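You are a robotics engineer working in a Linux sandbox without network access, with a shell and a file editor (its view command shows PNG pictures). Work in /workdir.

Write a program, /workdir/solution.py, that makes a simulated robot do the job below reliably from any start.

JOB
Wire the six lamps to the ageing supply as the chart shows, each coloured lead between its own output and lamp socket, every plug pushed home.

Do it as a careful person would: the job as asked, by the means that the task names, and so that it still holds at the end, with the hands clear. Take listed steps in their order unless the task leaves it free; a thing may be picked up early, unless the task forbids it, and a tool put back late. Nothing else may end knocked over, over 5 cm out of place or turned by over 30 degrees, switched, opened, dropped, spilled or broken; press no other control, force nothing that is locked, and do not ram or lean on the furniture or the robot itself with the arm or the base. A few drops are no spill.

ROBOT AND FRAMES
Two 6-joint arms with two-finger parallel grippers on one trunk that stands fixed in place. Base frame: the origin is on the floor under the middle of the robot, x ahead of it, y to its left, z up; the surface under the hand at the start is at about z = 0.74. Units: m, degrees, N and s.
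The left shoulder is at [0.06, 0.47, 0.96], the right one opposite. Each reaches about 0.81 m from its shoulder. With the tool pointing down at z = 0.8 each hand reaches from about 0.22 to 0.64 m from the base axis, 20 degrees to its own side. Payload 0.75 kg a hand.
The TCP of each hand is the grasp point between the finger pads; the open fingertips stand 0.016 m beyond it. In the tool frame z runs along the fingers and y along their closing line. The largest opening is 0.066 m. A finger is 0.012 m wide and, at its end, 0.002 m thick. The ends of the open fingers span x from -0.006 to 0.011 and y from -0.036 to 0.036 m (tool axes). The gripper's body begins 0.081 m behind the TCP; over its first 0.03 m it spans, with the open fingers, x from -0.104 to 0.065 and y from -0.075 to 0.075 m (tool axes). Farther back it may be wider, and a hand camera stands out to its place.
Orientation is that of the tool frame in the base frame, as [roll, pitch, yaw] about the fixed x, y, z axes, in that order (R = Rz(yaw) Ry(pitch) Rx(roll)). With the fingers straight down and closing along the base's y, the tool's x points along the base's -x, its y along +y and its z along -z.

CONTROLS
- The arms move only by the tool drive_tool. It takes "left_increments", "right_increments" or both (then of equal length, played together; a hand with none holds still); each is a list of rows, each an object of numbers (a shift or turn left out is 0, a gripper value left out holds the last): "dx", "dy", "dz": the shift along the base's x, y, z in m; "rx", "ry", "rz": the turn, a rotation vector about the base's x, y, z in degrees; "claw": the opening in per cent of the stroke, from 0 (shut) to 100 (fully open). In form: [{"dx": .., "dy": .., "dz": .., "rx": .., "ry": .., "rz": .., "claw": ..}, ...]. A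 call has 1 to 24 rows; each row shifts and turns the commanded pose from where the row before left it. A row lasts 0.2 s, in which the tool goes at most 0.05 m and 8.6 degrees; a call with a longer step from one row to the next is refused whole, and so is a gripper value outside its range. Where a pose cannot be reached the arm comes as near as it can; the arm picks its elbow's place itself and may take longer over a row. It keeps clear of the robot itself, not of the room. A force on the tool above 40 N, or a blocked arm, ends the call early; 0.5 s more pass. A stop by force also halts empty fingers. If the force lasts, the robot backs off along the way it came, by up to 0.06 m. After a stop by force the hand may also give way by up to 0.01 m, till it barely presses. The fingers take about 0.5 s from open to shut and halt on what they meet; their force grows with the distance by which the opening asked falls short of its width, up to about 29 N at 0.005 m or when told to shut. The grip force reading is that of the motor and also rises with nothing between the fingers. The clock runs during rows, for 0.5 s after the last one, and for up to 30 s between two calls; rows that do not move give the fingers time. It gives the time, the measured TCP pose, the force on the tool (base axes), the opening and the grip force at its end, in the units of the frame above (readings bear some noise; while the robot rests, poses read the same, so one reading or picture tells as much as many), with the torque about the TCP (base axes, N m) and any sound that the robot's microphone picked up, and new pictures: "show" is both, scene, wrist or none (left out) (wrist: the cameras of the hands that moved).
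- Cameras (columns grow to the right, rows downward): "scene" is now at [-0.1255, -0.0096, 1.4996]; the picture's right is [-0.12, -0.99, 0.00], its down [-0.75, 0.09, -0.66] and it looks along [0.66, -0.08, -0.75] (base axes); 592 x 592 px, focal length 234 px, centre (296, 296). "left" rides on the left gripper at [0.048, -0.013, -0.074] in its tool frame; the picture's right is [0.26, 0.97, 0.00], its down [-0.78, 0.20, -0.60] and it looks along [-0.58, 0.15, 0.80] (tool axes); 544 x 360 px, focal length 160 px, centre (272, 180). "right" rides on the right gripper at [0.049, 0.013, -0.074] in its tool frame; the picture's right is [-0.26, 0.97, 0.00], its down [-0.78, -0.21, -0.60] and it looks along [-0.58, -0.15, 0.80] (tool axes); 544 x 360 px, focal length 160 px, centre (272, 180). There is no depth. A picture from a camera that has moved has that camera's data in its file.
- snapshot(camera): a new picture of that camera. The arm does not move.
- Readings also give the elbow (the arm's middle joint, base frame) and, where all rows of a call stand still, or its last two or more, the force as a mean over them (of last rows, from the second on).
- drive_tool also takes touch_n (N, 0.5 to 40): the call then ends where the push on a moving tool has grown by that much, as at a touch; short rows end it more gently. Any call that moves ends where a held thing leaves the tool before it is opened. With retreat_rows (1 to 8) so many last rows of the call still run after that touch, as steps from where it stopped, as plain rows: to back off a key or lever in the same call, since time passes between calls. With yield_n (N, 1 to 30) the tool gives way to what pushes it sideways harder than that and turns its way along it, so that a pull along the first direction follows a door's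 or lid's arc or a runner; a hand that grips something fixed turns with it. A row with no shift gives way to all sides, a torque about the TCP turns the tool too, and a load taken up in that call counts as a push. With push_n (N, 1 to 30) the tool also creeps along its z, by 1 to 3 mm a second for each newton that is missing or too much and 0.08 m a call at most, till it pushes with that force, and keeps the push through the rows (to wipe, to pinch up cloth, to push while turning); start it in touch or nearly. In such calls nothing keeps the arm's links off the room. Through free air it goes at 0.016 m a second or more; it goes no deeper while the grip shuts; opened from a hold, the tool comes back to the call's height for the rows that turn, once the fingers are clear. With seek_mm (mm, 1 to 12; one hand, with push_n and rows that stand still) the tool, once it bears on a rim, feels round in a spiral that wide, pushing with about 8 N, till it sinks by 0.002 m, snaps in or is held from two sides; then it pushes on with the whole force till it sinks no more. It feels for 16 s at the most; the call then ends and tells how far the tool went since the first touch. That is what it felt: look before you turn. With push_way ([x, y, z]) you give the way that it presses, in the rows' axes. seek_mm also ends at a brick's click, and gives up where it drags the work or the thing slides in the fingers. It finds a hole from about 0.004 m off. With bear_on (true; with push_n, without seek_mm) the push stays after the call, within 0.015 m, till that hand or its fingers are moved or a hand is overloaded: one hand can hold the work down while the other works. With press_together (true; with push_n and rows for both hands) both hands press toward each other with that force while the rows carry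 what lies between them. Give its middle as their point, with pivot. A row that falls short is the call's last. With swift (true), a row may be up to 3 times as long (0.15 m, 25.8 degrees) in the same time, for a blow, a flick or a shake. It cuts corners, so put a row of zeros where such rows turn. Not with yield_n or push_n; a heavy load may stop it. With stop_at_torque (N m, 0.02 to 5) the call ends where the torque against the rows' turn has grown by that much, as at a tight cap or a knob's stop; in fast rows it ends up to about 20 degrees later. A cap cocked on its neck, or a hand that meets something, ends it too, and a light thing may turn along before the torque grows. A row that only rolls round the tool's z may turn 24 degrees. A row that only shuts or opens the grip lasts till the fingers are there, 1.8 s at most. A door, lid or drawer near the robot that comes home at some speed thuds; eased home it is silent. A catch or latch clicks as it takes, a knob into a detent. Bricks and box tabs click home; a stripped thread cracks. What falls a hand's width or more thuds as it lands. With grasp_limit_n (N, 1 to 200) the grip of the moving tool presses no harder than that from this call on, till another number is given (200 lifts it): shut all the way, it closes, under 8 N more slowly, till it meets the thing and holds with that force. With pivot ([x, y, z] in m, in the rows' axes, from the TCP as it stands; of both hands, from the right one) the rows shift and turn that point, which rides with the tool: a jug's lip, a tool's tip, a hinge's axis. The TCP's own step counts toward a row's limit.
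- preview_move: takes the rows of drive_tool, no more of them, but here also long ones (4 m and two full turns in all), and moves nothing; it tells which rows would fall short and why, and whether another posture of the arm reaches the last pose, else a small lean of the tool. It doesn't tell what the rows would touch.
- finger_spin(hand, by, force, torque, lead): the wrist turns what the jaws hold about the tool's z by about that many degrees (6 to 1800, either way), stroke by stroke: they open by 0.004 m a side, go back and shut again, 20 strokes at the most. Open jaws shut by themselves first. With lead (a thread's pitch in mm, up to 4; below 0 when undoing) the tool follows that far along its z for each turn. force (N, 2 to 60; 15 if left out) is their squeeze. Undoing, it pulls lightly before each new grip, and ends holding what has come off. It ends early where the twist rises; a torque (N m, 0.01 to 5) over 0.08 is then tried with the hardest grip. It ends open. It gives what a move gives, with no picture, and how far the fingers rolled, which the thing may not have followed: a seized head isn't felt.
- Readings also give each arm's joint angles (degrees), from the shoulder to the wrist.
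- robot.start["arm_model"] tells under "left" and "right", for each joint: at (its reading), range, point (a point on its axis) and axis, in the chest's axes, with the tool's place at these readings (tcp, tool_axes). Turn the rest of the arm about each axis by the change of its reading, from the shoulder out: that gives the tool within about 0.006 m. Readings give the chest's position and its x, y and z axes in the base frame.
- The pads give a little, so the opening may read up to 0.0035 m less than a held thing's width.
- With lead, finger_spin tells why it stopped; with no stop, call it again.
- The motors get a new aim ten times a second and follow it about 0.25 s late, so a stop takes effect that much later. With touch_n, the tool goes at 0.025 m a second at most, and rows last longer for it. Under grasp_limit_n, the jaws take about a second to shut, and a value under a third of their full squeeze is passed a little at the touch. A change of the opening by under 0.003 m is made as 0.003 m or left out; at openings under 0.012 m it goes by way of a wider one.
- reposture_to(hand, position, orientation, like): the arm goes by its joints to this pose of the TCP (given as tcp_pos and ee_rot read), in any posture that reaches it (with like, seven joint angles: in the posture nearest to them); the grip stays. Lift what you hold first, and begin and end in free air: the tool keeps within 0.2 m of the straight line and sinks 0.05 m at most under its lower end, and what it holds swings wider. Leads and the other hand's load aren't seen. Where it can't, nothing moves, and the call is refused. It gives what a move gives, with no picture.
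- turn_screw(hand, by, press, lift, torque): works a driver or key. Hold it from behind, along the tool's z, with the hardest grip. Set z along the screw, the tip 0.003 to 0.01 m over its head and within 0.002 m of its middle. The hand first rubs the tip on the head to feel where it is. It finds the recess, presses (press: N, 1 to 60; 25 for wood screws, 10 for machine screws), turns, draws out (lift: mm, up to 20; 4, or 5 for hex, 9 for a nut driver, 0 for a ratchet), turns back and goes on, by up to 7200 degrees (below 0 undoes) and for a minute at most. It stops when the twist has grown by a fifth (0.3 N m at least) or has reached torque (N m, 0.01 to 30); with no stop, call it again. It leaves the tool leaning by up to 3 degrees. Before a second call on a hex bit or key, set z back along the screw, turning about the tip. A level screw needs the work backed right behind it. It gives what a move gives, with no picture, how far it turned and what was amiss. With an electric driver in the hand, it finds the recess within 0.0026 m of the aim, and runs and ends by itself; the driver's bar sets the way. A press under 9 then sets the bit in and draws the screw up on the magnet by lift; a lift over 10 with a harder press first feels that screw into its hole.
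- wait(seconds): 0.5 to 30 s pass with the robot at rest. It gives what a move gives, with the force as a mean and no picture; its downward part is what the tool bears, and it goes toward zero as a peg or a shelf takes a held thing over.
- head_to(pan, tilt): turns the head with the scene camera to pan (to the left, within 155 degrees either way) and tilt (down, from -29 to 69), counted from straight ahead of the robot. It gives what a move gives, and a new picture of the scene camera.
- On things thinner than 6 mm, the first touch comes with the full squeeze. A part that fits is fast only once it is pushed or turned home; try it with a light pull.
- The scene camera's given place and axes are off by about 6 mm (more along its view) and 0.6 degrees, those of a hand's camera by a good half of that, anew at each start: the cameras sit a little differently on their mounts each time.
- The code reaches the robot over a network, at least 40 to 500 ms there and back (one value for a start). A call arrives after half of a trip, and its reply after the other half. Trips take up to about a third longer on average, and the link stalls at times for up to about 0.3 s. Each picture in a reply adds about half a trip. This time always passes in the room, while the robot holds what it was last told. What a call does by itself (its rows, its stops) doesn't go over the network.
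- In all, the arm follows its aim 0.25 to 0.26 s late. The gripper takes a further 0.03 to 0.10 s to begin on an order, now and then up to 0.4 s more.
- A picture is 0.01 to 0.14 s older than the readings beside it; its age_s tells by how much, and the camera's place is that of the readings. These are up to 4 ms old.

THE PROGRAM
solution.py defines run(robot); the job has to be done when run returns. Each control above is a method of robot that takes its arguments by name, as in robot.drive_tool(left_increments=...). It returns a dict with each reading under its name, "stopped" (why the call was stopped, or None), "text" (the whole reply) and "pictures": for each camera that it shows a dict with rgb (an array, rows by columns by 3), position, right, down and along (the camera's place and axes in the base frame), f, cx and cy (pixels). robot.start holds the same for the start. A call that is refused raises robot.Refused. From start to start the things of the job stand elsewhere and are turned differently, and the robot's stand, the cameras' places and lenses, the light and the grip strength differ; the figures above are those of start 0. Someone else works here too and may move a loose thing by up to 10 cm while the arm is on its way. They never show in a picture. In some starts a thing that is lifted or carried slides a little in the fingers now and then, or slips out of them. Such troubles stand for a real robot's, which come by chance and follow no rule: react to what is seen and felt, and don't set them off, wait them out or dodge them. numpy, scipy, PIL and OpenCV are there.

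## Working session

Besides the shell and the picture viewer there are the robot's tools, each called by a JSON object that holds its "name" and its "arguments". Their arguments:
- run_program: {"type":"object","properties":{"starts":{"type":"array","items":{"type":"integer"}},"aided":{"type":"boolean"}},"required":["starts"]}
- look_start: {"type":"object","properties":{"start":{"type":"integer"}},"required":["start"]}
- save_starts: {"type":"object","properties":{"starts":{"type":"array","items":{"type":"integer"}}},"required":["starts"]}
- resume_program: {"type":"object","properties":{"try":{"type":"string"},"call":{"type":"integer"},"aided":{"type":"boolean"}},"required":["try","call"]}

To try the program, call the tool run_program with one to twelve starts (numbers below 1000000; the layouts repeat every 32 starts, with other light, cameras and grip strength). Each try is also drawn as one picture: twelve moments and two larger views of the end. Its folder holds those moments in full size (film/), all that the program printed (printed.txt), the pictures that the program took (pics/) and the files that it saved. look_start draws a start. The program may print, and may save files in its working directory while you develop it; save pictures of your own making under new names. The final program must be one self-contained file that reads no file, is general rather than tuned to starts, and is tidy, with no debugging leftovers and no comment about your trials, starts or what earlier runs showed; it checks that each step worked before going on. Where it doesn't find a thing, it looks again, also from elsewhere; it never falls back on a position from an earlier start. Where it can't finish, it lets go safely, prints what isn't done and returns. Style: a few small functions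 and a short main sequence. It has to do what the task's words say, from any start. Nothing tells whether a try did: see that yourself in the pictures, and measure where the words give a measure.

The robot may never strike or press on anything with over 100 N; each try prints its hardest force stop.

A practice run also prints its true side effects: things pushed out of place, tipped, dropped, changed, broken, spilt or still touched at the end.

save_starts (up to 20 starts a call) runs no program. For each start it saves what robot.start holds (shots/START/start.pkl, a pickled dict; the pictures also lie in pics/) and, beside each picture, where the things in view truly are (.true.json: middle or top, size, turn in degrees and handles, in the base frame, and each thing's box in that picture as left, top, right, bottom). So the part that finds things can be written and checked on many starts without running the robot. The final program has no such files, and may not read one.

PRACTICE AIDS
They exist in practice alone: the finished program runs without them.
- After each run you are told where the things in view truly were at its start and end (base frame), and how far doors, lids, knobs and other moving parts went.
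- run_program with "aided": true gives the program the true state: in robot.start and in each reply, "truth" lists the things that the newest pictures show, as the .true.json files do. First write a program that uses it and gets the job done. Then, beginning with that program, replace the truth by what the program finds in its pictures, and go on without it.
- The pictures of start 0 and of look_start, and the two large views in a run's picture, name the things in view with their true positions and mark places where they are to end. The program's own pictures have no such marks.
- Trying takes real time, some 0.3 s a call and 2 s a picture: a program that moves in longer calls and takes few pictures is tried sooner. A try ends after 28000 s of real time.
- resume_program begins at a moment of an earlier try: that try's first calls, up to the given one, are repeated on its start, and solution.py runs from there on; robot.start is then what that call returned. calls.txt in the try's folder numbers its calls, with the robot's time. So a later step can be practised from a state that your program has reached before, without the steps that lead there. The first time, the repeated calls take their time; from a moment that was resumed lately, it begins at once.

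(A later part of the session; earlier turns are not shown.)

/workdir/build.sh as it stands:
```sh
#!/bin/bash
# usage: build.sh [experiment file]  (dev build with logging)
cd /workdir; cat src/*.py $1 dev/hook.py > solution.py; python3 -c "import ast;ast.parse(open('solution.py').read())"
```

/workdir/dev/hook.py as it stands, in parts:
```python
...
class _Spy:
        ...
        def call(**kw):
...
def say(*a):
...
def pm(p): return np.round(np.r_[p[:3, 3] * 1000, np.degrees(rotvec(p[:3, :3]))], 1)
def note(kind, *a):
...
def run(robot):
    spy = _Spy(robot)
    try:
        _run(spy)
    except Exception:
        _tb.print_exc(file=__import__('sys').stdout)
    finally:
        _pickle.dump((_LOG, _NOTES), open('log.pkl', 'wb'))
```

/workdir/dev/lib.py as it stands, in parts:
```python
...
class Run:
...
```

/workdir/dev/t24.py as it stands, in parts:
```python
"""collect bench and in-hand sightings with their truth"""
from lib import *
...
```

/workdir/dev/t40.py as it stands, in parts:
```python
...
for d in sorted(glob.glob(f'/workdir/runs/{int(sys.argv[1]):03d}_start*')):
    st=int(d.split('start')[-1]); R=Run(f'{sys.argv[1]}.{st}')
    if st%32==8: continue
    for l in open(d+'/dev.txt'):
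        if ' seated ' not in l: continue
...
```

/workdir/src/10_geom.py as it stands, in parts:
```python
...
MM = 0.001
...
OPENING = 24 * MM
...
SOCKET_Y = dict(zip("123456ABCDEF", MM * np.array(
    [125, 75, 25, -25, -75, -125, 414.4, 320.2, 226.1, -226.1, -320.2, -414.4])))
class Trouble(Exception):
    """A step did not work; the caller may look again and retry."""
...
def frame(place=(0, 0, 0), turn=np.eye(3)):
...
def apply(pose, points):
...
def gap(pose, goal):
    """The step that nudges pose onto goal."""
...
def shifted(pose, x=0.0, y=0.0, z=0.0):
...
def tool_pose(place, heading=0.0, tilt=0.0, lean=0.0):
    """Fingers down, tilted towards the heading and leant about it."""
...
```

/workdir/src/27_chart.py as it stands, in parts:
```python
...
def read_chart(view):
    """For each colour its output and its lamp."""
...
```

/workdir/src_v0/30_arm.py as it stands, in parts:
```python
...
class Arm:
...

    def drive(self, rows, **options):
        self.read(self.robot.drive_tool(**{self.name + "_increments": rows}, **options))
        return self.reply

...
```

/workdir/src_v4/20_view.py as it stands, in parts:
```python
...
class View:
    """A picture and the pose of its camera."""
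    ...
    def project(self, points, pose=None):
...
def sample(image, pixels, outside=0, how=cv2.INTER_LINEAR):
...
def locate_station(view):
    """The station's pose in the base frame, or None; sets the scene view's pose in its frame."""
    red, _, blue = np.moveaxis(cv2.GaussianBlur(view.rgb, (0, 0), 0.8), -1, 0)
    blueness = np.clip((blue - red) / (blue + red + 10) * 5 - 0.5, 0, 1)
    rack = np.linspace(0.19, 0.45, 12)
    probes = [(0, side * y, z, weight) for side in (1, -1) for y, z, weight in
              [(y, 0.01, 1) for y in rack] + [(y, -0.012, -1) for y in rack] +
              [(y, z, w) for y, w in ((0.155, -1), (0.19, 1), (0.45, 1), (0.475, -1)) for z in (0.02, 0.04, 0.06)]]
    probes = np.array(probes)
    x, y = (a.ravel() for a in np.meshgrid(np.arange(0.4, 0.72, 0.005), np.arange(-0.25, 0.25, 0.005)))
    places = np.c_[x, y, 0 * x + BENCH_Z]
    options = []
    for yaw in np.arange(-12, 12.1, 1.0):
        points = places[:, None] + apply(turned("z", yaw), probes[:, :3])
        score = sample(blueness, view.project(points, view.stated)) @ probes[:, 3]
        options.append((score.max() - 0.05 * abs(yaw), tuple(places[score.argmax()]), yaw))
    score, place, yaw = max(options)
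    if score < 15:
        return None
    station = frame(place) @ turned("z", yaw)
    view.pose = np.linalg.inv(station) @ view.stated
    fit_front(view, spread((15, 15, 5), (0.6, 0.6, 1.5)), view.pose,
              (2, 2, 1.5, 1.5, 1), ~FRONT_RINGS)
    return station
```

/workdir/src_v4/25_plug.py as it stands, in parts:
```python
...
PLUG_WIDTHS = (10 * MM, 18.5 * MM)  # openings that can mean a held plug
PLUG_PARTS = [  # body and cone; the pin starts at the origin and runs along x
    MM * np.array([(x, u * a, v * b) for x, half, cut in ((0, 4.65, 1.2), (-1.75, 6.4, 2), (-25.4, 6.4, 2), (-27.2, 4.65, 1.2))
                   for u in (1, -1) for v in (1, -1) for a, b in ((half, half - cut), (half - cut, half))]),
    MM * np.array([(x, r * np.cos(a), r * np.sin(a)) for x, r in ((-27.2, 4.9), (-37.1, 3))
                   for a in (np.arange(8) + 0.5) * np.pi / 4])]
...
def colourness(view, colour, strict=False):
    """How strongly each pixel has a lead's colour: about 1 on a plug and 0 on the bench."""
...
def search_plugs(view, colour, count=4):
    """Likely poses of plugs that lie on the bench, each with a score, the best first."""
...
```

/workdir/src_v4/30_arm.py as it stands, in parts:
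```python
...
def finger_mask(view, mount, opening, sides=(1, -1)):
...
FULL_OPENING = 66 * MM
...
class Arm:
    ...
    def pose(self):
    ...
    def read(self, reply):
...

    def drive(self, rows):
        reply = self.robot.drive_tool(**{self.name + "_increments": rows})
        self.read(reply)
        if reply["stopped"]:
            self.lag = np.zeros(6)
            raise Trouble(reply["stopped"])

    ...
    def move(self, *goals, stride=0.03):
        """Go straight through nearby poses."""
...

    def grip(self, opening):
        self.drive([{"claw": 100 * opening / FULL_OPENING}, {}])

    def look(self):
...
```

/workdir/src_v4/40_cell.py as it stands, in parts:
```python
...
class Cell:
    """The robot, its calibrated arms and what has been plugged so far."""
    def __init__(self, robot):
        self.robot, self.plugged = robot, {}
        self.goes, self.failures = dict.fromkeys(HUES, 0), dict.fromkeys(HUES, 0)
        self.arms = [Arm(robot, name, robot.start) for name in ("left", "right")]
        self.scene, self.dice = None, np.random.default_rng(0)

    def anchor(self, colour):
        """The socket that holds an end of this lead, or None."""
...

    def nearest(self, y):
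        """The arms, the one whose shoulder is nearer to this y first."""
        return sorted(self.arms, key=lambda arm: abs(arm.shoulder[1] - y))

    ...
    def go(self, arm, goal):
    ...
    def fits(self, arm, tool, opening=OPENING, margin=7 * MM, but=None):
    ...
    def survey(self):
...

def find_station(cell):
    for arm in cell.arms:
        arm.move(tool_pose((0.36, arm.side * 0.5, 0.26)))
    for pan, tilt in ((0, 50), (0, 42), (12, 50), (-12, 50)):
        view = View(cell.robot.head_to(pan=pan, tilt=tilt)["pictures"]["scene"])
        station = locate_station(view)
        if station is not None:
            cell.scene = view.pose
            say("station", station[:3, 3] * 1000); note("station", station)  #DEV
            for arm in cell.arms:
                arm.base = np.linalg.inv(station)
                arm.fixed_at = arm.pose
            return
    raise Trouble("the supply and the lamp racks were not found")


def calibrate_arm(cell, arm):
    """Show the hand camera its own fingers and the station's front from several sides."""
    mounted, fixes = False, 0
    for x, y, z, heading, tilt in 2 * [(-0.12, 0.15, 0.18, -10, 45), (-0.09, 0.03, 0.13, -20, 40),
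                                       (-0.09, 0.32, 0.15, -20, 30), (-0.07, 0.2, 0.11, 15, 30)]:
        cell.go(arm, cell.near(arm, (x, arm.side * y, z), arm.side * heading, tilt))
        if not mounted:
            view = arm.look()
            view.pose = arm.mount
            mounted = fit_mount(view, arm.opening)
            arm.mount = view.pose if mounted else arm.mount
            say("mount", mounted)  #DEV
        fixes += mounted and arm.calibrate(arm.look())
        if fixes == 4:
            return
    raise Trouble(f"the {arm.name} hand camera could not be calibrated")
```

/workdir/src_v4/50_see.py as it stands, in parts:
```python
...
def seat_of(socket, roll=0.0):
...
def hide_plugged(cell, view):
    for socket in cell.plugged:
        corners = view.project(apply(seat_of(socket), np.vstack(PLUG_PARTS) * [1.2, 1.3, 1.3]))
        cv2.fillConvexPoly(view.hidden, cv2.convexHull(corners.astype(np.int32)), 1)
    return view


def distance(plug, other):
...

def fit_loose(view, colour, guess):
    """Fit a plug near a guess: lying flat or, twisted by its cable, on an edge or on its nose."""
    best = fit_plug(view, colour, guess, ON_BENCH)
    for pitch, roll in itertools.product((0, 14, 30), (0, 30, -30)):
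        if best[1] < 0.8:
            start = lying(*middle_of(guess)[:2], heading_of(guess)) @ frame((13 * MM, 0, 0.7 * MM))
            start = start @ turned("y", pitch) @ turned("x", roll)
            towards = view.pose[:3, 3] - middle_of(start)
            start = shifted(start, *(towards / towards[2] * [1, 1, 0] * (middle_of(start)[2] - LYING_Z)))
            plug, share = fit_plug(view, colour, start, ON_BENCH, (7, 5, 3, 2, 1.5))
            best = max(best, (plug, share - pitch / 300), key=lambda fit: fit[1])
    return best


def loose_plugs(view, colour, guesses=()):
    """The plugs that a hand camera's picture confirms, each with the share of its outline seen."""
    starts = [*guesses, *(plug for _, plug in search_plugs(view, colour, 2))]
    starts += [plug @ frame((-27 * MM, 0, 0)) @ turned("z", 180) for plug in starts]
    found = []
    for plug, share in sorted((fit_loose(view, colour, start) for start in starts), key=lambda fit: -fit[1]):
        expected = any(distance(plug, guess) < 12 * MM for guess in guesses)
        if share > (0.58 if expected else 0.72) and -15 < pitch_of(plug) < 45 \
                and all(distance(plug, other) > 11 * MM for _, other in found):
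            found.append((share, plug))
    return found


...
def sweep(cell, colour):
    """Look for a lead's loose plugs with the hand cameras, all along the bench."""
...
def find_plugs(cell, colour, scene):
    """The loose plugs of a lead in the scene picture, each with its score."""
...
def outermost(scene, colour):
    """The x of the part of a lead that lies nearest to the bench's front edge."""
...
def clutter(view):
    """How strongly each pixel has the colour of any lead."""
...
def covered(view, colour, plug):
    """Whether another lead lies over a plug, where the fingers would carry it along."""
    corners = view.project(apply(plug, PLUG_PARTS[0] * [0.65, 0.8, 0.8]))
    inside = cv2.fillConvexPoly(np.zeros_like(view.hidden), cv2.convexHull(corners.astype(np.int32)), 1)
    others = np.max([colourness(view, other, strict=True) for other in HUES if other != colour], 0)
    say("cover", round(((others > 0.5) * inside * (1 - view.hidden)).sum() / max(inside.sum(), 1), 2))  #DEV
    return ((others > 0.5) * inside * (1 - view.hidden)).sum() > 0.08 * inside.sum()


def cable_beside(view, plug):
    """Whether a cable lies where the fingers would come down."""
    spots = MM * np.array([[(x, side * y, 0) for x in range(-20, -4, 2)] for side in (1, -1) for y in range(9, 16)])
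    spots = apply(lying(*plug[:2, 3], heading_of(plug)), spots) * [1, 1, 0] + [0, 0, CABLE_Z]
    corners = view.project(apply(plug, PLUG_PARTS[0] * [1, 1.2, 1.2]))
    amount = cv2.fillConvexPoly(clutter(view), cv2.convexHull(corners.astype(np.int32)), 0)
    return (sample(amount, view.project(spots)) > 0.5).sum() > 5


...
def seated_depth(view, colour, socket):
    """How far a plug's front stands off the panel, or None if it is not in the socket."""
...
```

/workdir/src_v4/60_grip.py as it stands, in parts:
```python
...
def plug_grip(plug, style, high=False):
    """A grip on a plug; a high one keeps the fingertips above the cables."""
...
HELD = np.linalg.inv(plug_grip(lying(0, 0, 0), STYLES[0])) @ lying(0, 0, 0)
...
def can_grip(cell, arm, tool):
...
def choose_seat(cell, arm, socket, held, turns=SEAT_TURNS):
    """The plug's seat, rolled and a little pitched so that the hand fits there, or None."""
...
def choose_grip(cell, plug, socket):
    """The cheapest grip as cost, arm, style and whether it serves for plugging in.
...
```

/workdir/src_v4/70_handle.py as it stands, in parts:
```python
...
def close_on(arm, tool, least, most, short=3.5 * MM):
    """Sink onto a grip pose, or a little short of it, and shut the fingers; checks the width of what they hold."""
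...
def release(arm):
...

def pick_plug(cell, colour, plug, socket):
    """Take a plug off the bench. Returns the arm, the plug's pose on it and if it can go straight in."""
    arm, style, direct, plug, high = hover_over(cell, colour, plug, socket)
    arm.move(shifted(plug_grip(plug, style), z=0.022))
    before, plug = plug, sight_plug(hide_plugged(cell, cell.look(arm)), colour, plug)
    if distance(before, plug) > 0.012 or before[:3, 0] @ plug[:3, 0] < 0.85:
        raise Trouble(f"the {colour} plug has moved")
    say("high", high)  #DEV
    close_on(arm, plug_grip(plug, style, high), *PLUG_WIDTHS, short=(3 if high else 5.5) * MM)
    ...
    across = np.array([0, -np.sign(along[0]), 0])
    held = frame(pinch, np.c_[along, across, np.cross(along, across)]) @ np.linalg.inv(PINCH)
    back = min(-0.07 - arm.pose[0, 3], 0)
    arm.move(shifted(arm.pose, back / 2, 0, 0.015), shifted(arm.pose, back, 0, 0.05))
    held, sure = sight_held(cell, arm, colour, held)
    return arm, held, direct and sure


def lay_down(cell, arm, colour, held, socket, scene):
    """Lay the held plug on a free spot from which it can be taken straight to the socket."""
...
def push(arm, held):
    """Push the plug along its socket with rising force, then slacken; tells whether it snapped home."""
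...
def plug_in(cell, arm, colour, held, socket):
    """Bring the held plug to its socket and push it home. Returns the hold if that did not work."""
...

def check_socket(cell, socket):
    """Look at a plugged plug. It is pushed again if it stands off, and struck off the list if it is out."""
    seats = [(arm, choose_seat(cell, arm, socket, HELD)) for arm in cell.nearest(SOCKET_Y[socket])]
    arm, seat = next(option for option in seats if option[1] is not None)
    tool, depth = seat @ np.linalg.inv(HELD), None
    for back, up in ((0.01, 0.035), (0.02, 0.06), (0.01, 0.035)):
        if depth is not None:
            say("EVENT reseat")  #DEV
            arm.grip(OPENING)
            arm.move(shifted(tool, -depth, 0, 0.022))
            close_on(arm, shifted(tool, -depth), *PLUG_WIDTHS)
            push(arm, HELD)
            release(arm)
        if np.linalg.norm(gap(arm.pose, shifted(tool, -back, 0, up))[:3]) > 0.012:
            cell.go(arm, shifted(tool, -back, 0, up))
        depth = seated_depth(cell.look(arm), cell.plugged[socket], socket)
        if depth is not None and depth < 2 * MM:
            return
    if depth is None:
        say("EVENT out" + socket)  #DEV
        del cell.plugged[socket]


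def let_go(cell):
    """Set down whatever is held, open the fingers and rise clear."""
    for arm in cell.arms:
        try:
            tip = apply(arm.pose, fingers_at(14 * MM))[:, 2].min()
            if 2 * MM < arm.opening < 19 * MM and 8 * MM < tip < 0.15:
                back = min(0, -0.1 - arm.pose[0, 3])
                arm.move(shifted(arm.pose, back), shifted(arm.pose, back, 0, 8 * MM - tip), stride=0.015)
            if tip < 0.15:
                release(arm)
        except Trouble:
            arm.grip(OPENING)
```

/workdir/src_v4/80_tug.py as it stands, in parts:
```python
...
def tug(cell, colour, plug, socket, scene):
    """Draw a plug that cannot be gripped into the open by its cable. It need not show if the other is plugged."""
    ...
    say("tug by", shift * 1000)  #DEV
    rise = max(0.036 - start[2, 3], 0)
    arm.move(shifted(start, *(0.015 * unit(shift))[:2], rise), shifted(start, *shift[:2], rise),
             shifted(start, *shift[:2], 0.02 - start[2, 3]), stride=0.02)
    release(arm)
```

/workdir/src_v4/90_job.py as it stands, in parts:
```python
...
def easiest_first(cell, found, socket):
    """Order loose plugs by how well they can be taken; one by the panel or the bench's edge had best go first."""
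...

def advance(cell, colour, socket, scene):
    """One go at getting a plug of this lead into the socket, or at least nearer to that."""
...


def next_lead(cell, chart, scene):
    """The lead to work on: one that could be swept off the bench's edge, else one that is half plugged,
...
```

```bash
cd /workdir && python3 - <<'EOF'
import re
def sub(f,a,b):
    s=open(f).read(); assert s.count(a)==1,(f,a,s.count(a)); open(f,'w').write(s.replace(a,b))
# arm: grip limit
sub('src/30_arm.py','''    def drive(self, rows):
        reply = self.robot.drive_tool(**{self.name + "_increments": rows})''','''    def drive(self, rows, **options):
        reply = self.robot.drive_tool(**{self.name + "_increments": rows}, **options)''')
sub('src/30_arm.py','''    def grip(self, opening):
        self.drive([{"claw": 100 * opening / FULL_OPENING}, {}])''','''    def grip(self, opening, force=200):
        self.drive([{"claw": 100 * opening / FULL_OPENING}, {}], grasp_limit_n=force)''')
# cell
sub('src/40_cell.py','''        self.robot, self.plugged = robot, {}
''','''        self.robot, self.chart = robot, {}
        self.plugged, self.unchecked, self.loose = {}, set(), set()
''')
s=open('src/40_cell.py').read()
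a=s.index('def find_station'); b=s.index('def calibrate_arm')
s=s[:a]+'''def find_station(cell):
    """With the hands out of the way, find the station and read its chart till two looks agree."""
    for arm in cell.arms:
        arm.move(tool_pose((0.36, arm.side * 0.5, 0.26)))
    charts = []
    for pan, tilt in ((0, 45), (0, 50), (5, 48), (-5, 52), (10, 50), (-10, 46), (0, 54), (0, 40)):
        view = View(cell.robot.head_to(pan=pan, tilt=tilt)["pictures"]["scene"])
        with contextlib.suppress(Trouble):
            station = locate_station(view)
            charts.append(read_chart(view))
            say("station", station[:3, 3] * 1000, charts[-1]); note("station", station)  #DEV
            if charts[-1] in charts[:-1]:
                cell.scene, cell.chart = view.pose, charts[-1]
                for arm in cell.arms:
                    arm.base = np.linalg.inv(station)
                    arm.fixed_at = arm.pose
                return
    raise Trouble("the supply and its chart could not be made out")


'''+s[b:]
open('src/40_cell.py','w').write(s)
sub('src/20_view.py','''"""The station's pose in the base frame, or None; sets the scene view's pose in its frame."""''','''"""The station's pose in the base frame; sets the scene view's pose in its frame."""''')
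sub('src/20_view.py','''    if score < 15:
        return None''','''    if score < 15:
        raise Trouble("the lamp racks were not found")''')
# hover
sub('src/70_handle.py','''        if distance(before, plug) < 0.025 and before[:3, 0] @ plug[:3, 0] > 0.9 \\
                and can_grip(cell, arm, plug_grip(plug, style)):
''','''        if alike(before, plug, 4 * MM, 6) or alike(before, plug, 0.025, 25) and can_grip(cell, arm, plug_grip(plug, style)):
''')
sub('src/70_handle.py','''    if distance(before, plug) > 0.012 or before[:3, 0] @ plug[:3, 0] < 0.85:
''','''    if not alike(before, plug, 0.012, 32):
''')
sub('src/50_see.py','''def fit_loose(''','''def alike(plug, other, shift, degrees):
    return distance(plug, other) < shift and plug[:3, 0] @ other[:3, 0] > np.cos(np.radians(degrees))


def fit_loose(''')
# draw back before lifting
sub('src/70_handle.py','''    back = min(-0.07 - arm.pose[0, 3], 0)
    arm.move(shifted(arm.pose, back / 2, 0, 0.015), shifted(arm.pose, back, 0, 0.05))
''','''    lift(cell, arm, plug)
''')
sub('src/70_handle.py','''def pick_plug(''','''def lift(cell, arm, plug):
    """Raise a gripped plug, after drawing its pin from under any cable that it could hook."""
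    drawn = shifted(arm.pose, *(-16 * MM * plug[:2, 0]), 2 * MM)
    drawn = drawn if cell.fits(arm, drawn, margin=4 * MM) else arm.pose
    back = min(-0.07 - drawn[0, 3], 0)
    arm.move(drawn, shifted(drawn, back / 2, 0, 0.015), shifted(drawn, back, 0, 0.05), stride=0.02)


def pick_plug(''')
s=open('src/70_handle.py').read()
a=s.index('def check_socket'); b=s.index('def let_go')
s=s[:a]+'''def check_socket(cell, socket):
    """Look at a plugged plug. If it stands off it is pushed again or, that failing, drawn out to start afresh."""
    seats = [(arm, choose_seat(cell, arm, socket, HELD)) for arm in cell.nearest(SOCKET_Y[socket])]
    arm, seat = min(seats, key=lambda option: option[1] is None)
    if seat is None:
        raise Trouble(f"socket {socket} is out of reach")
    tool, colour, depth = seat @ np.linalg.inv(HELD), cell.plugged[socket], None

    def take_hold():
        arm.grip(OPENING)
        arm.move(shifted(tool, -depth, 0, 0.022))
        close_on(arm, shifted(tool, -depth), *PLUG_WIDTHS)

    for back, up in ((0.01, 0.035), (0.02, 0.06), (0.01, 0.035)):
        if depth is not None:
            say("EVENT reseat")  #DEV
            take_hold()
            push(arm, HELD)
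            release(arm)
        if np.linalg.norm(gap(arm.pose, shifted(tool, -back, 0, up))[:3]) > 0.012:
            cell.go(arm, shifted(tool, -back, 0, up))
        depth = seated_depth(cell.look(arm), colour, socket)
        if depth is not None and depth < 1.5 * MM:
            return cell.home.add(socket)
    if depth is None:
        say("EVENT out" + socket)  #DEV
        del cell.plugged[socket]
    elif depth > 2.6 * MM and cell.goes[colour] < 16:
        say("EVENT pull" + socket)  #DEV
        take_hold()
        arm.move(shifted(arm.pose, -0.06), stride=0.015)
        del cell.plugged[socket]
        let_go(cell)


'''+s[b:]
open('src/70_handle.py','w').write(s)
sub('src/40_cell.py','''        self.plugged, self.unchecked, self.loose = {}, set(), set()
''','''        self.plugged, self.home = {}, set()  # the colour in each socket; where the plug was seen to be home
''')
# tug clutch
sub('src/80_tug.py','''    rise = max(0.036 - start[2, 3], 0)
''','''    arm.grip(0, force=2.5)  # the cable slides rather than unplug anything
    say("clutch", arm.opening)  #DEV
    rise = max(0.036 - start[2, 3], 0)
''')
sub('src/80_tug.py','''stride=0.02)
    release(arm)''','''stride=0.02)
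    say("tugged", arm.opening)  #DEV
    release(arm)''')
s=open('src/90_job.py').read()
a=s.index('def advance')
s=s[:a]+'''def next_lead(cell, scene):
    """The lead to work on: one that could be swept off the bench's edge, else one that is half plugged,
    else the one most likely to get buried under other cables. A stubborn lead waits its turn."""
    def rank(colour):
        waits = 30 * (cell.goes[colour] // 8)
        if cell.anchor(colour):
            return waits - 4
        offside = np.mean([abs(plug[1, 3]) for _, plug in find_plugs(cell, colour, scene)] or [1])
        brink = max(-0.25 - outermost(scene, colour), 0)
        return waits + 2 * offside + 3 * abs(SOCKET_Y[cell.chart[colour][1]]) - 400 * brink

    return min((colour for colour, sockets in cell.chart.items() if set(sockets) - set(cell.plugged)), key=rank)


def next_socket(cell, colour, found):
    """The lamp end goes first, which draws a lead to its own side, unless it would hang over the other plug."""
    def room(socket):
        return min(np.mean([abs(plug[1, 3] - SOCKET_Y[socket]) for _, plug in found] or [1]), 0.15)

    return max((socket for socket in reversed(cell.chart[colour]) if socket not in cell.plugged), key=room)


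def advance(cell):
    """One go at getting another plug into its socket, or at least nearer to that."""
    scene = hide_plugged(cell, cell.survey())
    colour = next_lead(cell, scene)
    failures = cell.failures[colour]
    cell.goes[colour] += 1
    cell.failures[colour] += 1
    found = find_plugs(cell, colour, scene)
    say("found", colour, *[f"{s:.2f}{pm(p)[[0, 1, 5]].astype(int)}" for s, p in search_plugs(scene, colour)])  #DEV
    if not cell.anchor(colour) and (not found or failures % 6 == 5):
        found = sweep(cell, colour)
    socket = next_socket(cell, colour, found)
    say("=====", colour, socket, cell.goes[colour], failures)  #DEV
    plugs = easiest_first(cell, found, socket)
    turn = failures % (len(plugs) + 1)
    if turn == len(plugs) or choose_grip(cell, plugs[turn], socket) is None:
        tug(cell, colour, plugs[turn % len(plugs)] if plugs else None, socket, scene)
        cell.failures[colour] = 0
        return
    arm, held, direct = pick_plug(cell, colour, plugs[turn], socket)
    if direct:
        held = plug_in(cell, arm, colour, held, socket)
    if socket in cell.plugged:
        cell.failures[colour] = 0
        check_socket(cell, socket)
    else:
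        cell.failures[colour] = cell.goes[colour] // 4 % 2
        lay_down(cell, arm, colour, held, socket, scene)


def attempt(cell, step, *details):
    """Run a step; if it fails, let go of everything."""
    try:
        step(cell, *details)
    except (Trouble, cell.robot.Refused) as trouble:
        say("TROUBLE", trouble)  #DEV
        let_go(cell)


def inspect(cell):
    """Check every plugged plug afresh."""
    for arm in cell.arms:
        arm.heard = ""
    cell.home = set()
    for socket in sorted(cell.plugged, key=SOCKET_Y.get):
        attempt(cell, check_socket, socket)


def wire(cell):
    """Plug in lead after lead. All plugs are inspected when one is heard to pop out, and at the end."""
    final_rounds = 0
    for _ in range(90):
        if len(cell.plugged) < len(SOCKET_Y) and not cell.popped():
            attempt(cell, advance)
            continue
        inspect(cell)
        if len(cell.plugged) == len(SOCKET_Y) and not cell.popped():
            final_rounds += 1
            if len(cell.home) == len(SOCKET_Y) or final_rounds == 2:
                return


def report(cell):
    undone = [socket for socket in SOCKET_Y if socket not in cell.home]
    for socket in undone:
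        state = "its plug was not seen to be home" if socket in cell.plugged else "it has no plug"
        print(f"Not done: socket {socket}, {state}.")
    if not undone:
        print("All six leads are wired as the chart shows:", cell.chart)


def run(robot):
    cell = Cell(robot)
    try:
        find_station(cell)
        for arm in cell.arms:
            calibrate_arm(cell, arm)
        wire(cell)
    except (Trouble, robot.Refused) as trouble:
        print("Stopped:", trouble)
    attempt(cell, Cell.park)
    report(cell)
'''
open('src/90_job.py','w').write(s)
sub('src/40_cell.py','''    def nearest(self, y):''','''    def popped(self):
        return any("pop" in arm.heard for arm in self.arms)

    def nearest(self, y):''')
EOF
sed -i 's/^        _run(spy)/        _run(spy); spy.snapshot(camera="scene")/' dev/hook.py
./build.sh; cd dev; python3 raw.py 2>&1 | tail -3; cat raw.py show.py | head -60; cd ..; sh dev/seg.sh 22 16 368 376 'cal|creep'; sh dev/seg.sh 22 27 680 686 'cal|creep';  sh dev/seg.sh 22 22 398 405 'cal|creep'; sh dev/seg.sh 22 9 668 679 'cal|creep'
```

```text
    cols=int(sys.argv[1]); sc=float(sys.argv[2]); box=[int(b) for b in sys.argv[3].split(',')]; ims=[]
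             ~~~~~~~~^^^
IndexError: list index out of range
"""raw.py cols scale box RUN.start:first-last ... : plain hand pictures"""
from lib import *
from PIL import ImageDraw
cols=int(sys.argv[1]); sc=float(sys.argv[2]); box=[int(b) for b in sys.argv[3].split(',')]; ims=[]
for a in sys.argv[4:]:
    name,_,r=a.partition(':'); lo,hi=map(int,r.split('-')); R=Run(name)
    for ix,call in sorted(R.call.items(),key=lambda t:t[1]):
        if lo<=call<=hi and ix[0]!='scene':
            im=dots(R.view(ix),np.zeros((0,2)),sc=sc,box=box); ImageDraw.Draw(im).text((3,3),f'{name}@{call}',fill=(255,255,0)); ims.append(im)
stack(ims,cols); print(len(ims))
"""show.py RUN cols scale [first last] : hand pictures with the plug fits drawn"""
from lib import *
from PIL import ImageDraw
R=Run(sys.argv[1]); cols=int(sys.argv[2]); sc=float(sys.argv[3]); lo,hi=int(sys.argv[4]),int(sys.argv[5])
box=[int(b) for b in sys.argv[6].split(',')] if len(sys.argv)>6 else (0,0,544,360)
ims=[]
for ix,call in sorted(R.call.items(),key=lambda t:t[1]):
    if not lo<=call<=hi or ix[0]=='scene': continue
    v=R.view(ix); px=[np.zeros((0,2))]; ok=[np.zeros(0,bool)]; txt=f'{call} {ix}'
    for kind,i,d in R.notes:
        if i!=ix: continue
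        if kind=='fit':
            v.pose=d['pose']; p=v.project(apply(d['plug'],np.r_[plug_outline(v,d['plug'])[0],[[PIN,0,0]]])); px.append(p); ok.append(np.ones(len(p),bool)); txt+=f" {d['colour']} {d['share']:.2f}"
        if kind=='calibrate':
            p=v.project(FRONT_POINTS[d['shows']],d['pose']); px.append(p); ok.append(d['found'][d['shows']])
    im=dots(v,np.vstack(px),np.concatenate(ok),sc=sc,box=box,rad=0.4*sc**.7); ImageDraw.Draw(im).text((3,3),txt,fill=(255,255,0)); ims.append(im)
stack(ims,cols); print(len(ims))
[368] ===== green 3 2 0
[368] found green 0.86[-159 -179 -135] 0.41[-54 -131 -142] 0.38[-57 -172 -105] 0.36[-139 -193 -60]
[368] pick right (0, 27, -10) True [-159.2 -179.2 6.5 -0. -0. -135. ]
[372] sight 0.87[-163.3 -180.9 5.1 -1. 6.2 -136.6]
[372] cover 0.0
[374] sight 0.76[-141.7 -161.7 7.6 2.8 -6.4 39.9]
[374] cover 0.0
[374] TROUBLE the green plug has moved
[680] ===== white F 2 0
[680] found white 1.27[-36 -405 -45] 1.24[-111 -367 -7] 0.79[-177 -208 112] 0.74[-145 -290 -67]
[680] pick right (0, 34, 0) True [-36.8 -405.2 6.5 0. 0. -45. ]
[683] sight 0.86[-40.4 -402.1 5.1 1.4 9. -45. ]
[683] cover 0.0
[685] sight 0.92[-113.5 -364. 8.2 -2.7 0.7 -6.2] 0.86[-60.3 -381.6 7.8 3.7 -2.6 134.3]
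[685] cover 0.0
[685] TROUBLE the white plug has moved
[399] ===== yellow A 0 0
[399] found yellow 1.07[-92 232 75] 1.03[-148 282 75] 0.50[-157 61 37] 0.48[-235 47 -105]
[399] pick left (0, 27, 0) True [-92.6 232.6 6.5 0. 0. 75. ]
[402] sight 0.78[-95.6 233.4 5.8 -1.7 5.4 78.3]
[402] cover 0.0
[404] sight 0.76[-95.8 244. 1.3 -53.1 -45.1 67.6]
[404] cover 0.0
[404] TROUBLE the yellow plug has moved
[670] sight 0.83[-102.9 44.1 6.2 -2.4 -17.6 56.1]
[670] cover 0.0
[670] pick left (0, 21, 0) True [-102.9 44.1 6.2 -2.4 -17.6 56.1]
[674] sight 0.82[-114.3 31.9 5.5 6.7 -32.2 -121.9]
[674] cover 0.0
[674] pick left (0, 27, 10) True [-114.3 31.9 5.5 6.7 -32.2 -121.9]
[678] sight 0.89[-102.6 44. 6.3 1.6 -15. 54. ]
[678] cover 0.0
[678] TROUBLE the green plug could not be approached
```

```bash
cd /workdir/dev && python3 raw.py 4 2 180,60,380,260 22.16:372-374 22.27:683-685 22.22:402-404 22.9:670-678 22.29:537-537 22.28:358-358 22.27:184-184
```

```text
12
```

View /tmp/a.png

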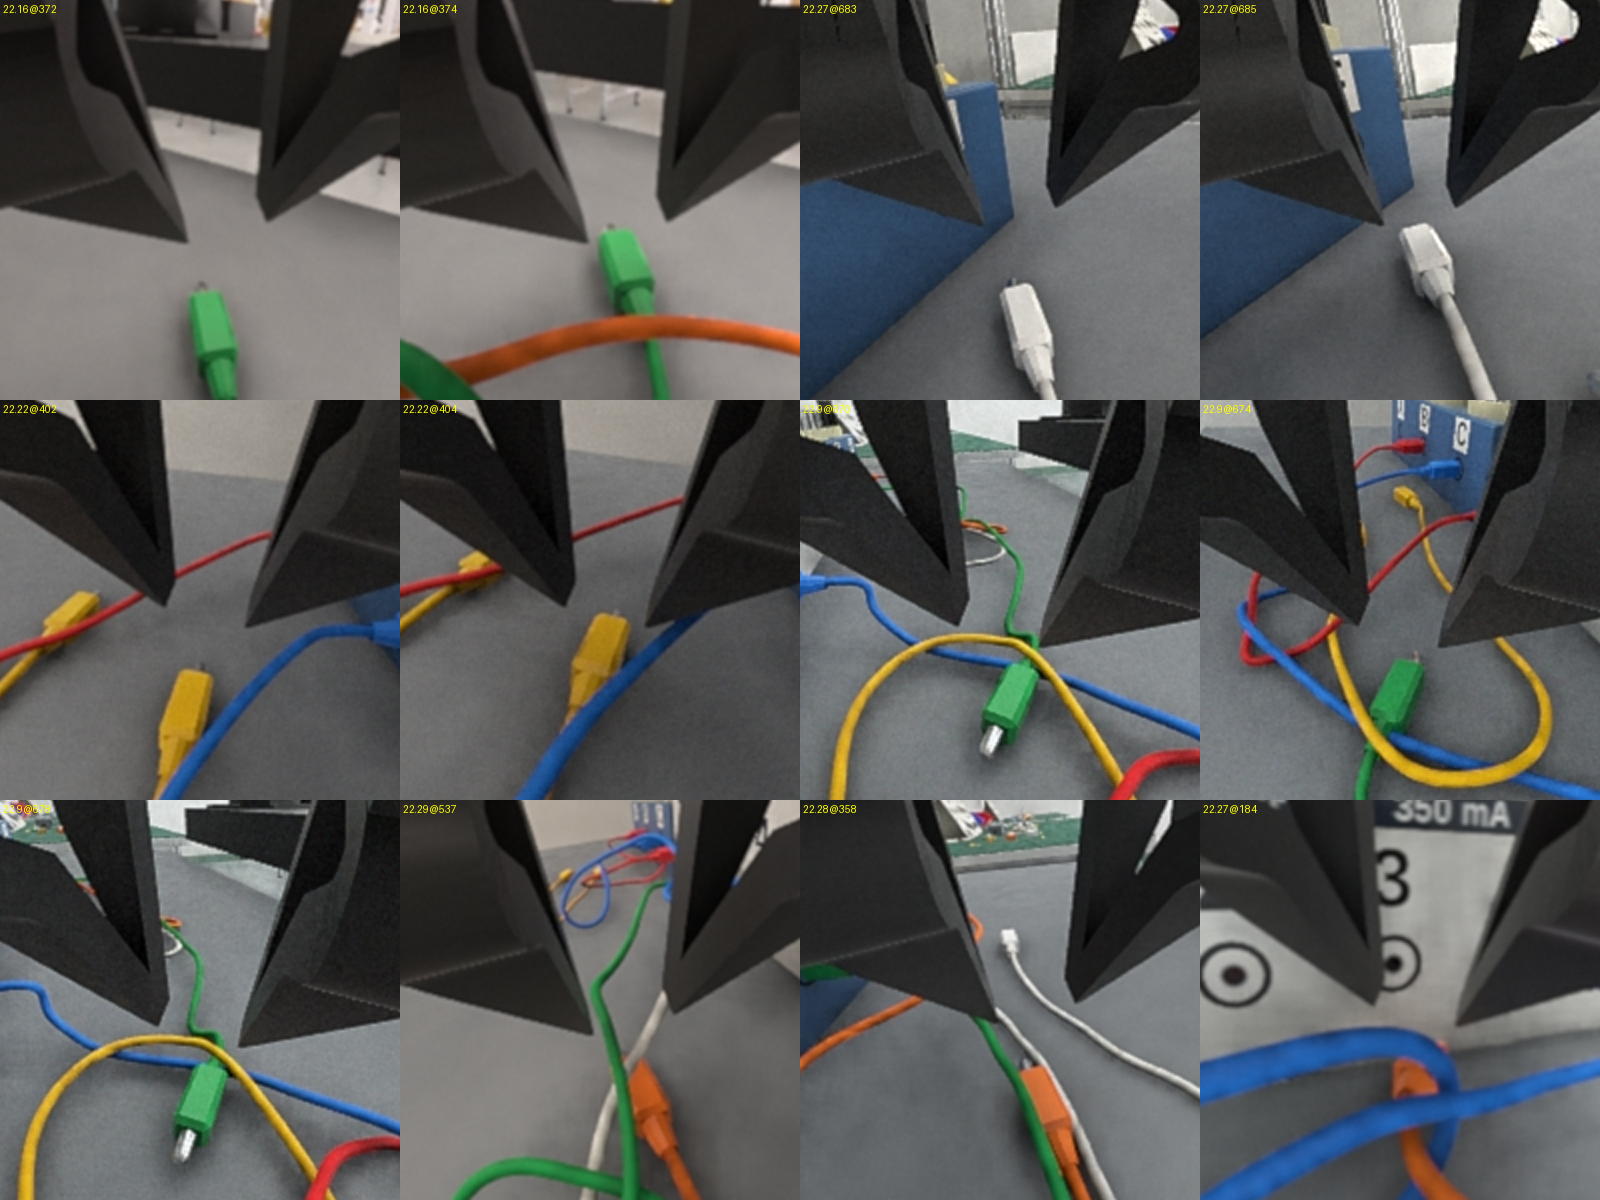

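```bash
cd /workdir && python3 - <<'EOF'
def sub(f,a,b):
    s=open(f).read(); assert s.count(a)==1,(f,a,s.count(a)); open(f,'w').write(s.replace(a,b))
sub('src/50_see.py','''def loose_plugs(''','''def trailing(view, colour, plug):
    """How much more of the lead's colour shows behind a plug than ahead of it."""
    probes = view.project(apply(plug, [(x * MM, 0, 0) for x in (-33, -38, -43, 6, 11, 16)]))
    return sample(colourness(view, colour, strict=True) * (1 - view.hidden), probes[None])[0] @ np.repeat([1, -1], 3) / 3


def loose_plugs(''')
sub('src/50_see.py','''    found = []
    for plug, share in sorted((fit_loose(view, colour, start) for start in starts), key=lambda fit: -fit[1]):
''','''    found, fits = [], [fit_loose(view, colour, start) for start in starts]
    for plug, share in sorted(fits, key=lambda fit: -fit[1] - 0.25 * trailing(view, colour, fit[0])):
''')
EOF
cd dev && cat > t41.py <<'EOF'
from lib import *
import lib
for st in sys.argv[2:]:
    R=Run(f'{sys.argv[1]}.{st}'); n=0
    for l in open(R.dir+'/dev.txt'):
        if ' sight' not in l: continue
        i=int(l[1:l.index(']')]); ix=[k for k,c in R.call.items() if c==i][0]
        cal=[d for k,j,d in R.notes if j==ix and k=='calibrate'][0]; f=[d for k,j,d in R.notes if j==ix and k=='fit'][0]
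        v=R.view(ix,cal['pose']); v.hidden=finger_mask(v,np.linalg.inv(cal['tool'])@v.pose,cal['opening'])
        g=f['start']; c=f['colour']
        found=loose_plugs(v,c,[g]); n+=1
        old=[np.array(x.split(']')[0].split(),float) for x in l.split('[')[2:]]
        if not found: continue
        p=min(found,key=lambda f:distance(f[1],g)-0.05*f[0])[1]
        same=any(np.linalg.norm(o[:3]-pm(p)[:3])<5 for o in old)
        if not same or p[:3,0]@g[:3,0]<0.8: print(st,i,c,'guess',pm(g),'new',pm(p),round(trailing(v,c,p),2),'same' if same else 'CHANGED')
    print(st,n,'sightings')
EOF
(python3 t41.py 22 16 27 22 29 5 8 > /tmp/o1 &  python3 t41.py 22 9 17 28 20 > /tmp/o2; wait); cat /tmp/o1 /tmp/o2
```

```text
16 374 green guess [-163.3 -180.9    5.1   -1.     6.2 -136.6] new [-141.7 -161.7    7.6    2.8   -6.4   39.9] 0.4 same
16 35 sightings
27 70 blue guess [-193.5  343.3    6.5    0.     0.    60. ] new [-203.9  337.8    6.3    0.8   -4.1  123.7] 0.98 same
27 179 orange guess [-32.3  33.9   6.5   0.    0.  142.5] new [-28.2  25.1   5.6   7.2  22.1 147.6] 0.33 CHANGED
27 182 orange guess [-10.   13.8   7.1  -3.2  17.6 -31. ] new [-27.9  26.3   6.   19.8  23.3 151.1] 0.77 CHANGED
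27 685 white guess [ -40.4 -402.1    5.1    1.4    9.   -45. ] new [ -60.3 -381.6    7.8    3.7   -2.6  134.3] 0.53 same
27 37 sightings
22 556 white guess [-168.3 -324.8    5.     0.2    0.2 -112.9] new [-158.5 -301.3    5.3    4.8   -5.4   65.5] 0.63 CHANGED
22 31 sightings
29 107 white guess [-136.9 -294.9    6.2   -4.2    7.   -67.8] new [-147.8 -268.9    8.     9.    -3.7  110.1] 0.47 CHANGED
29 36 sightings
5 345 white guess [ -83.7 -364.     5.5    0.6    9.4  -60.7] new [ -97.1 -339.5    8.8   10.6   -4.   118. ] 0.64 CHANGED
5 24 sightings
8 28 sightings
9 479 yellow guess [-140.3  165.1    6.5    0.     0.   -82.5] new [-146.9  187.4    6.8    9.4    3.7  110.8] 0.6 same
9 670 green guess [-108.5   30.7    6.5   -0.    -0.  -120. ] new [-102.9   44.1    6.2   -2.4  -17.6   56.1] 0.53 same
9 674 green guess [-102.9   44.1    6.2   -2.4  -17.6   56.1] new [-98.5  51.6   6.2  -6.   -2.7  52.2] 0.6 CHANGED
9 678 green guess [-114.3   31.9    5.5    6.7  -32.2 -121.9] new [-102.6   44.     6.3    1.6  -15.    54.1] 0.55 same
9 898 white guess [ -93.1 -324.7    5.7    5.3    7.4  -75.1] new [-101.  -299.2   10.5   10.9   -9.7  102.2] 0.71 CHANGED
9 1234 blue guess [-203.2  299.1    3.5   37.4    1.  -137.5] new [-203.5  299.6    6.8    0.6   -5.6 -143.2] 0.54 CHANGED
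9 1273 blue guess [-176.7  318.5    6.5    0.     0.    30. ] new [-203.4  300.6    6.4    1.8   -1.3 -144.3] 0.92 same
9 1282 blue guess [-208.   294.3    0.1   40.1   -3.9 -136.5] new [-188.   312.2    8.4    5.4  -10.2   41.4] 0.65 CHANGED
9 1321 blue guess [-165.7  325.9    6.5    0.     0.    37.5] new [-190.7  304.1    7.2   10.1  -16.8 -139.5] 0.79 same
9 1481 yellow guess [-139.   210.     6.5    0.     0.   -67.5] new [-140.7  210.2    6.6   27.8   18.8  -44.2] 0.33 same
9 65 sightings
17 68 white guess [-194.  -203.9    6.5   -2.3    4.5  -74.3] new [-200.8 -178.1    7.8   11.7   -3.7  102.4] 0.7 CHANGED
17 34 sightings
28 431 white guess [ -99.6 -330.3    6.     2.8   12.6  -81.5] new [-103.2 -304.5    6.7    2.6   -7.2   96.7] 0.86 CHANGED
28 31 sightings
20 489 white guess [-102.8 -412.5    7.4   31.8  -31.6 -102.6] new [ -95.3 -385.6   12.2  -29.1  -34.2   67.2] 0.61 CHANGED
20 28 sightings
```

```bash
cd /workdir && python3 - <<'EOF'
s=open('src/50_see.py').read()
a=s.index('def trailing'); b=s.index('def loose_plugs')
s=s[:a]+'''def painted(view, image, points, value):
    """A copy of a picture with the outline of these points filled in."""
    return cv2.fillConvexPoly(image.copy(), cv2.convexHull(view.project(points).astype(np.int32)), value)


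def trailing(view, colour, plug):
    """How much more of the lead's colour shows behind a plug's body than ahead of it."""
    amount = painted(view, colourness(view, colour, strict=True) * (1 - view.hidden), apply(plug, PLUG_PARTS[0]), 0)
    spots = MM * np.array([[(end * x - 13.6, y, -2) for x in range(17, 44, 2) for y in range(-6, 7, 2)] for end in (-1, 1)])
    behind, ahead = sample(amount, view.project(apply(plug, spots))).mean(1)
    return behind - ahead


'''+s[b:]
s=s.replace('0.25 * trailing','0.4 * trailing')
s=s.replace('''        corners = view.project(apply(seat_of(socket), np.vstack(PLUG_PARTS) * [1.2, 1.3, 1.3]))
        cv2.fillConvexPoly(view.hidden, cv2.convexHull(corners.astype(np.int32)), 1)
''','''        view.hidden = painted(view, view.hidden, apply(seat_of(socket), np.vstack(PLUG_PARTS) * [1.2, 1.3, 1.3]), 1)
''')
s=s.replace('''    corners = view.project(apply(plug, PLUG_PARTS[0] * [0.65, 0.8, 0.8]))
    inside = cv2.fillConvexPoly(np.zeros_like(view.hidden), cv2.convexHull(corners.astype(np.int32)), 1)
''','''    inside = painted(view, 0 * view.hidden, apply(plug, PLUG_PARTS[0] * [0.65, 0.8, 0.8]), 1)
''')
s=s.replace('''    corners = view.project(apply(plug, PLUG_PARTS[0] * [1, 1.2, 1.2]))
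    amount = cv2.fillConvexPoly(clutter(view), cv2.convexHull(corners.astype(np.int32)), 0)
''','''    amount = painted(view, clutter(view), apply(plug, PLUG_PARTS[0] * [1, 1.2, 1.2]), 0)
''')
open('src/50_see.py','w').write(s)
EOF
cd dev; (python3 t41.py 22 16 27 22 29 5 8 31 > /tmp/o1 &  python3 t41.py 22 9 17 28 20 3 > /tmp/o2; wait); cat /tmp/o1 /tmp/o2
```

```text
16 374 green guess [-163.3 -180.9    5.1   -1.     6.2 -136.6] new [-164.5 -180.8    4.    14.    12.2 -140.2] 0.1 CHANGED
16 35 sightings
27 70 blue guess [-193.5  343.3    6.5    0.     0.    60. ] new [-203.9  337.8    6.3    0.8   -4.1  123.7] 0.41 same
27 179 orange guess [-32.3  33.9   6.5   0.    0.  142.5] new [ -9.9  14.4   6.9   4.1  18.2 -30.2] 0.01 same
27 182 orange guess [-10.   13.8   7.1  -3.2  17.6 -31. ] new [-34.1  28.   15.   18.6  -7.  150.2] 0.04 CHANGED
27 685 white guess [ -40.4 -402.1    5.1    1.4    9.   -45. ] new [ -40.9 -402.     6.9   -5.2    2.   -45.9] 0.05 CHANGED
27 37 sightings
22 31 sightings
29 36 sightings
5 24 sightings
8 28 sightings
31 682 blue guess [ -93.9  271.7    6.5   -0.    -0.  -127.5] new [-80.9 293.3   6.7 -15.2 -10.9  66.2] 0.12 CHANGED
31 30 sightings
9 479 yellow guess [-140.3  165.1    6.5    0.     0.   -82.5] new [-146.8  187.8    6.6    1.6   -2.3  111.5] 0.07 same
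9 670 green guess [-108.5   30.7    6.5   -0.    -0.  -120. ] new [-102.9   44.1    6.2   -2.4  -17.6   56.1] 0.03 same
9 674 green guess [-102.9   44.1    6.2   -2.4  -17.6   56.1] new [-98.5  51.6   6.2  -6.   -2.7  52.2] 0.23 CHANGED
9 678 green guess [-114.3   31.9    5.5    6.7  -32.2 -121.9] new [-98.9  49.8   7.3  -5.2  -8.8  53.1] 0.17 CHANGED
9 1273 blue guess [-176.7  318.5    6.5    0.     0.    30. ] new [-203.4  300.6    6.4    1.8   -1.3 -144.3] 0.28 same
9 1321 blue guess [-165.7  325.9    6.5    0.     0.    37.5] new [-190.7  304.1    7.2   10.1  -16.8 -139.5] 0.17 same
9 1481 yellow guess [-139.   210.     6.5    0.     0.   -67.5] new [-140.7  210.2    6.6   27.8   18.8  -44.2] 0.4 same
9 65 sightings
17 34 sightings
28 31 sightings
20 28 sightings
3 1258 yellow guess [-86.5 309.3   6.5   0.    0.  120. ] new [-86.3 316.4   4.6 -20.3  19.   82.2] 0.24 same
3 1340 blue guess [ -38.   223.     6.5   -0.    -0.  -157.5] new [-11.1 234.7   6.1   1.2  -1.4  20.8] -0.01 same
3 56 sightings
```

```bash
cd /workdir && ./build.sh && python3 -m pyflakes solution.py 2>&1 | head
```

```text
python3.13: No module named pyflakes
```

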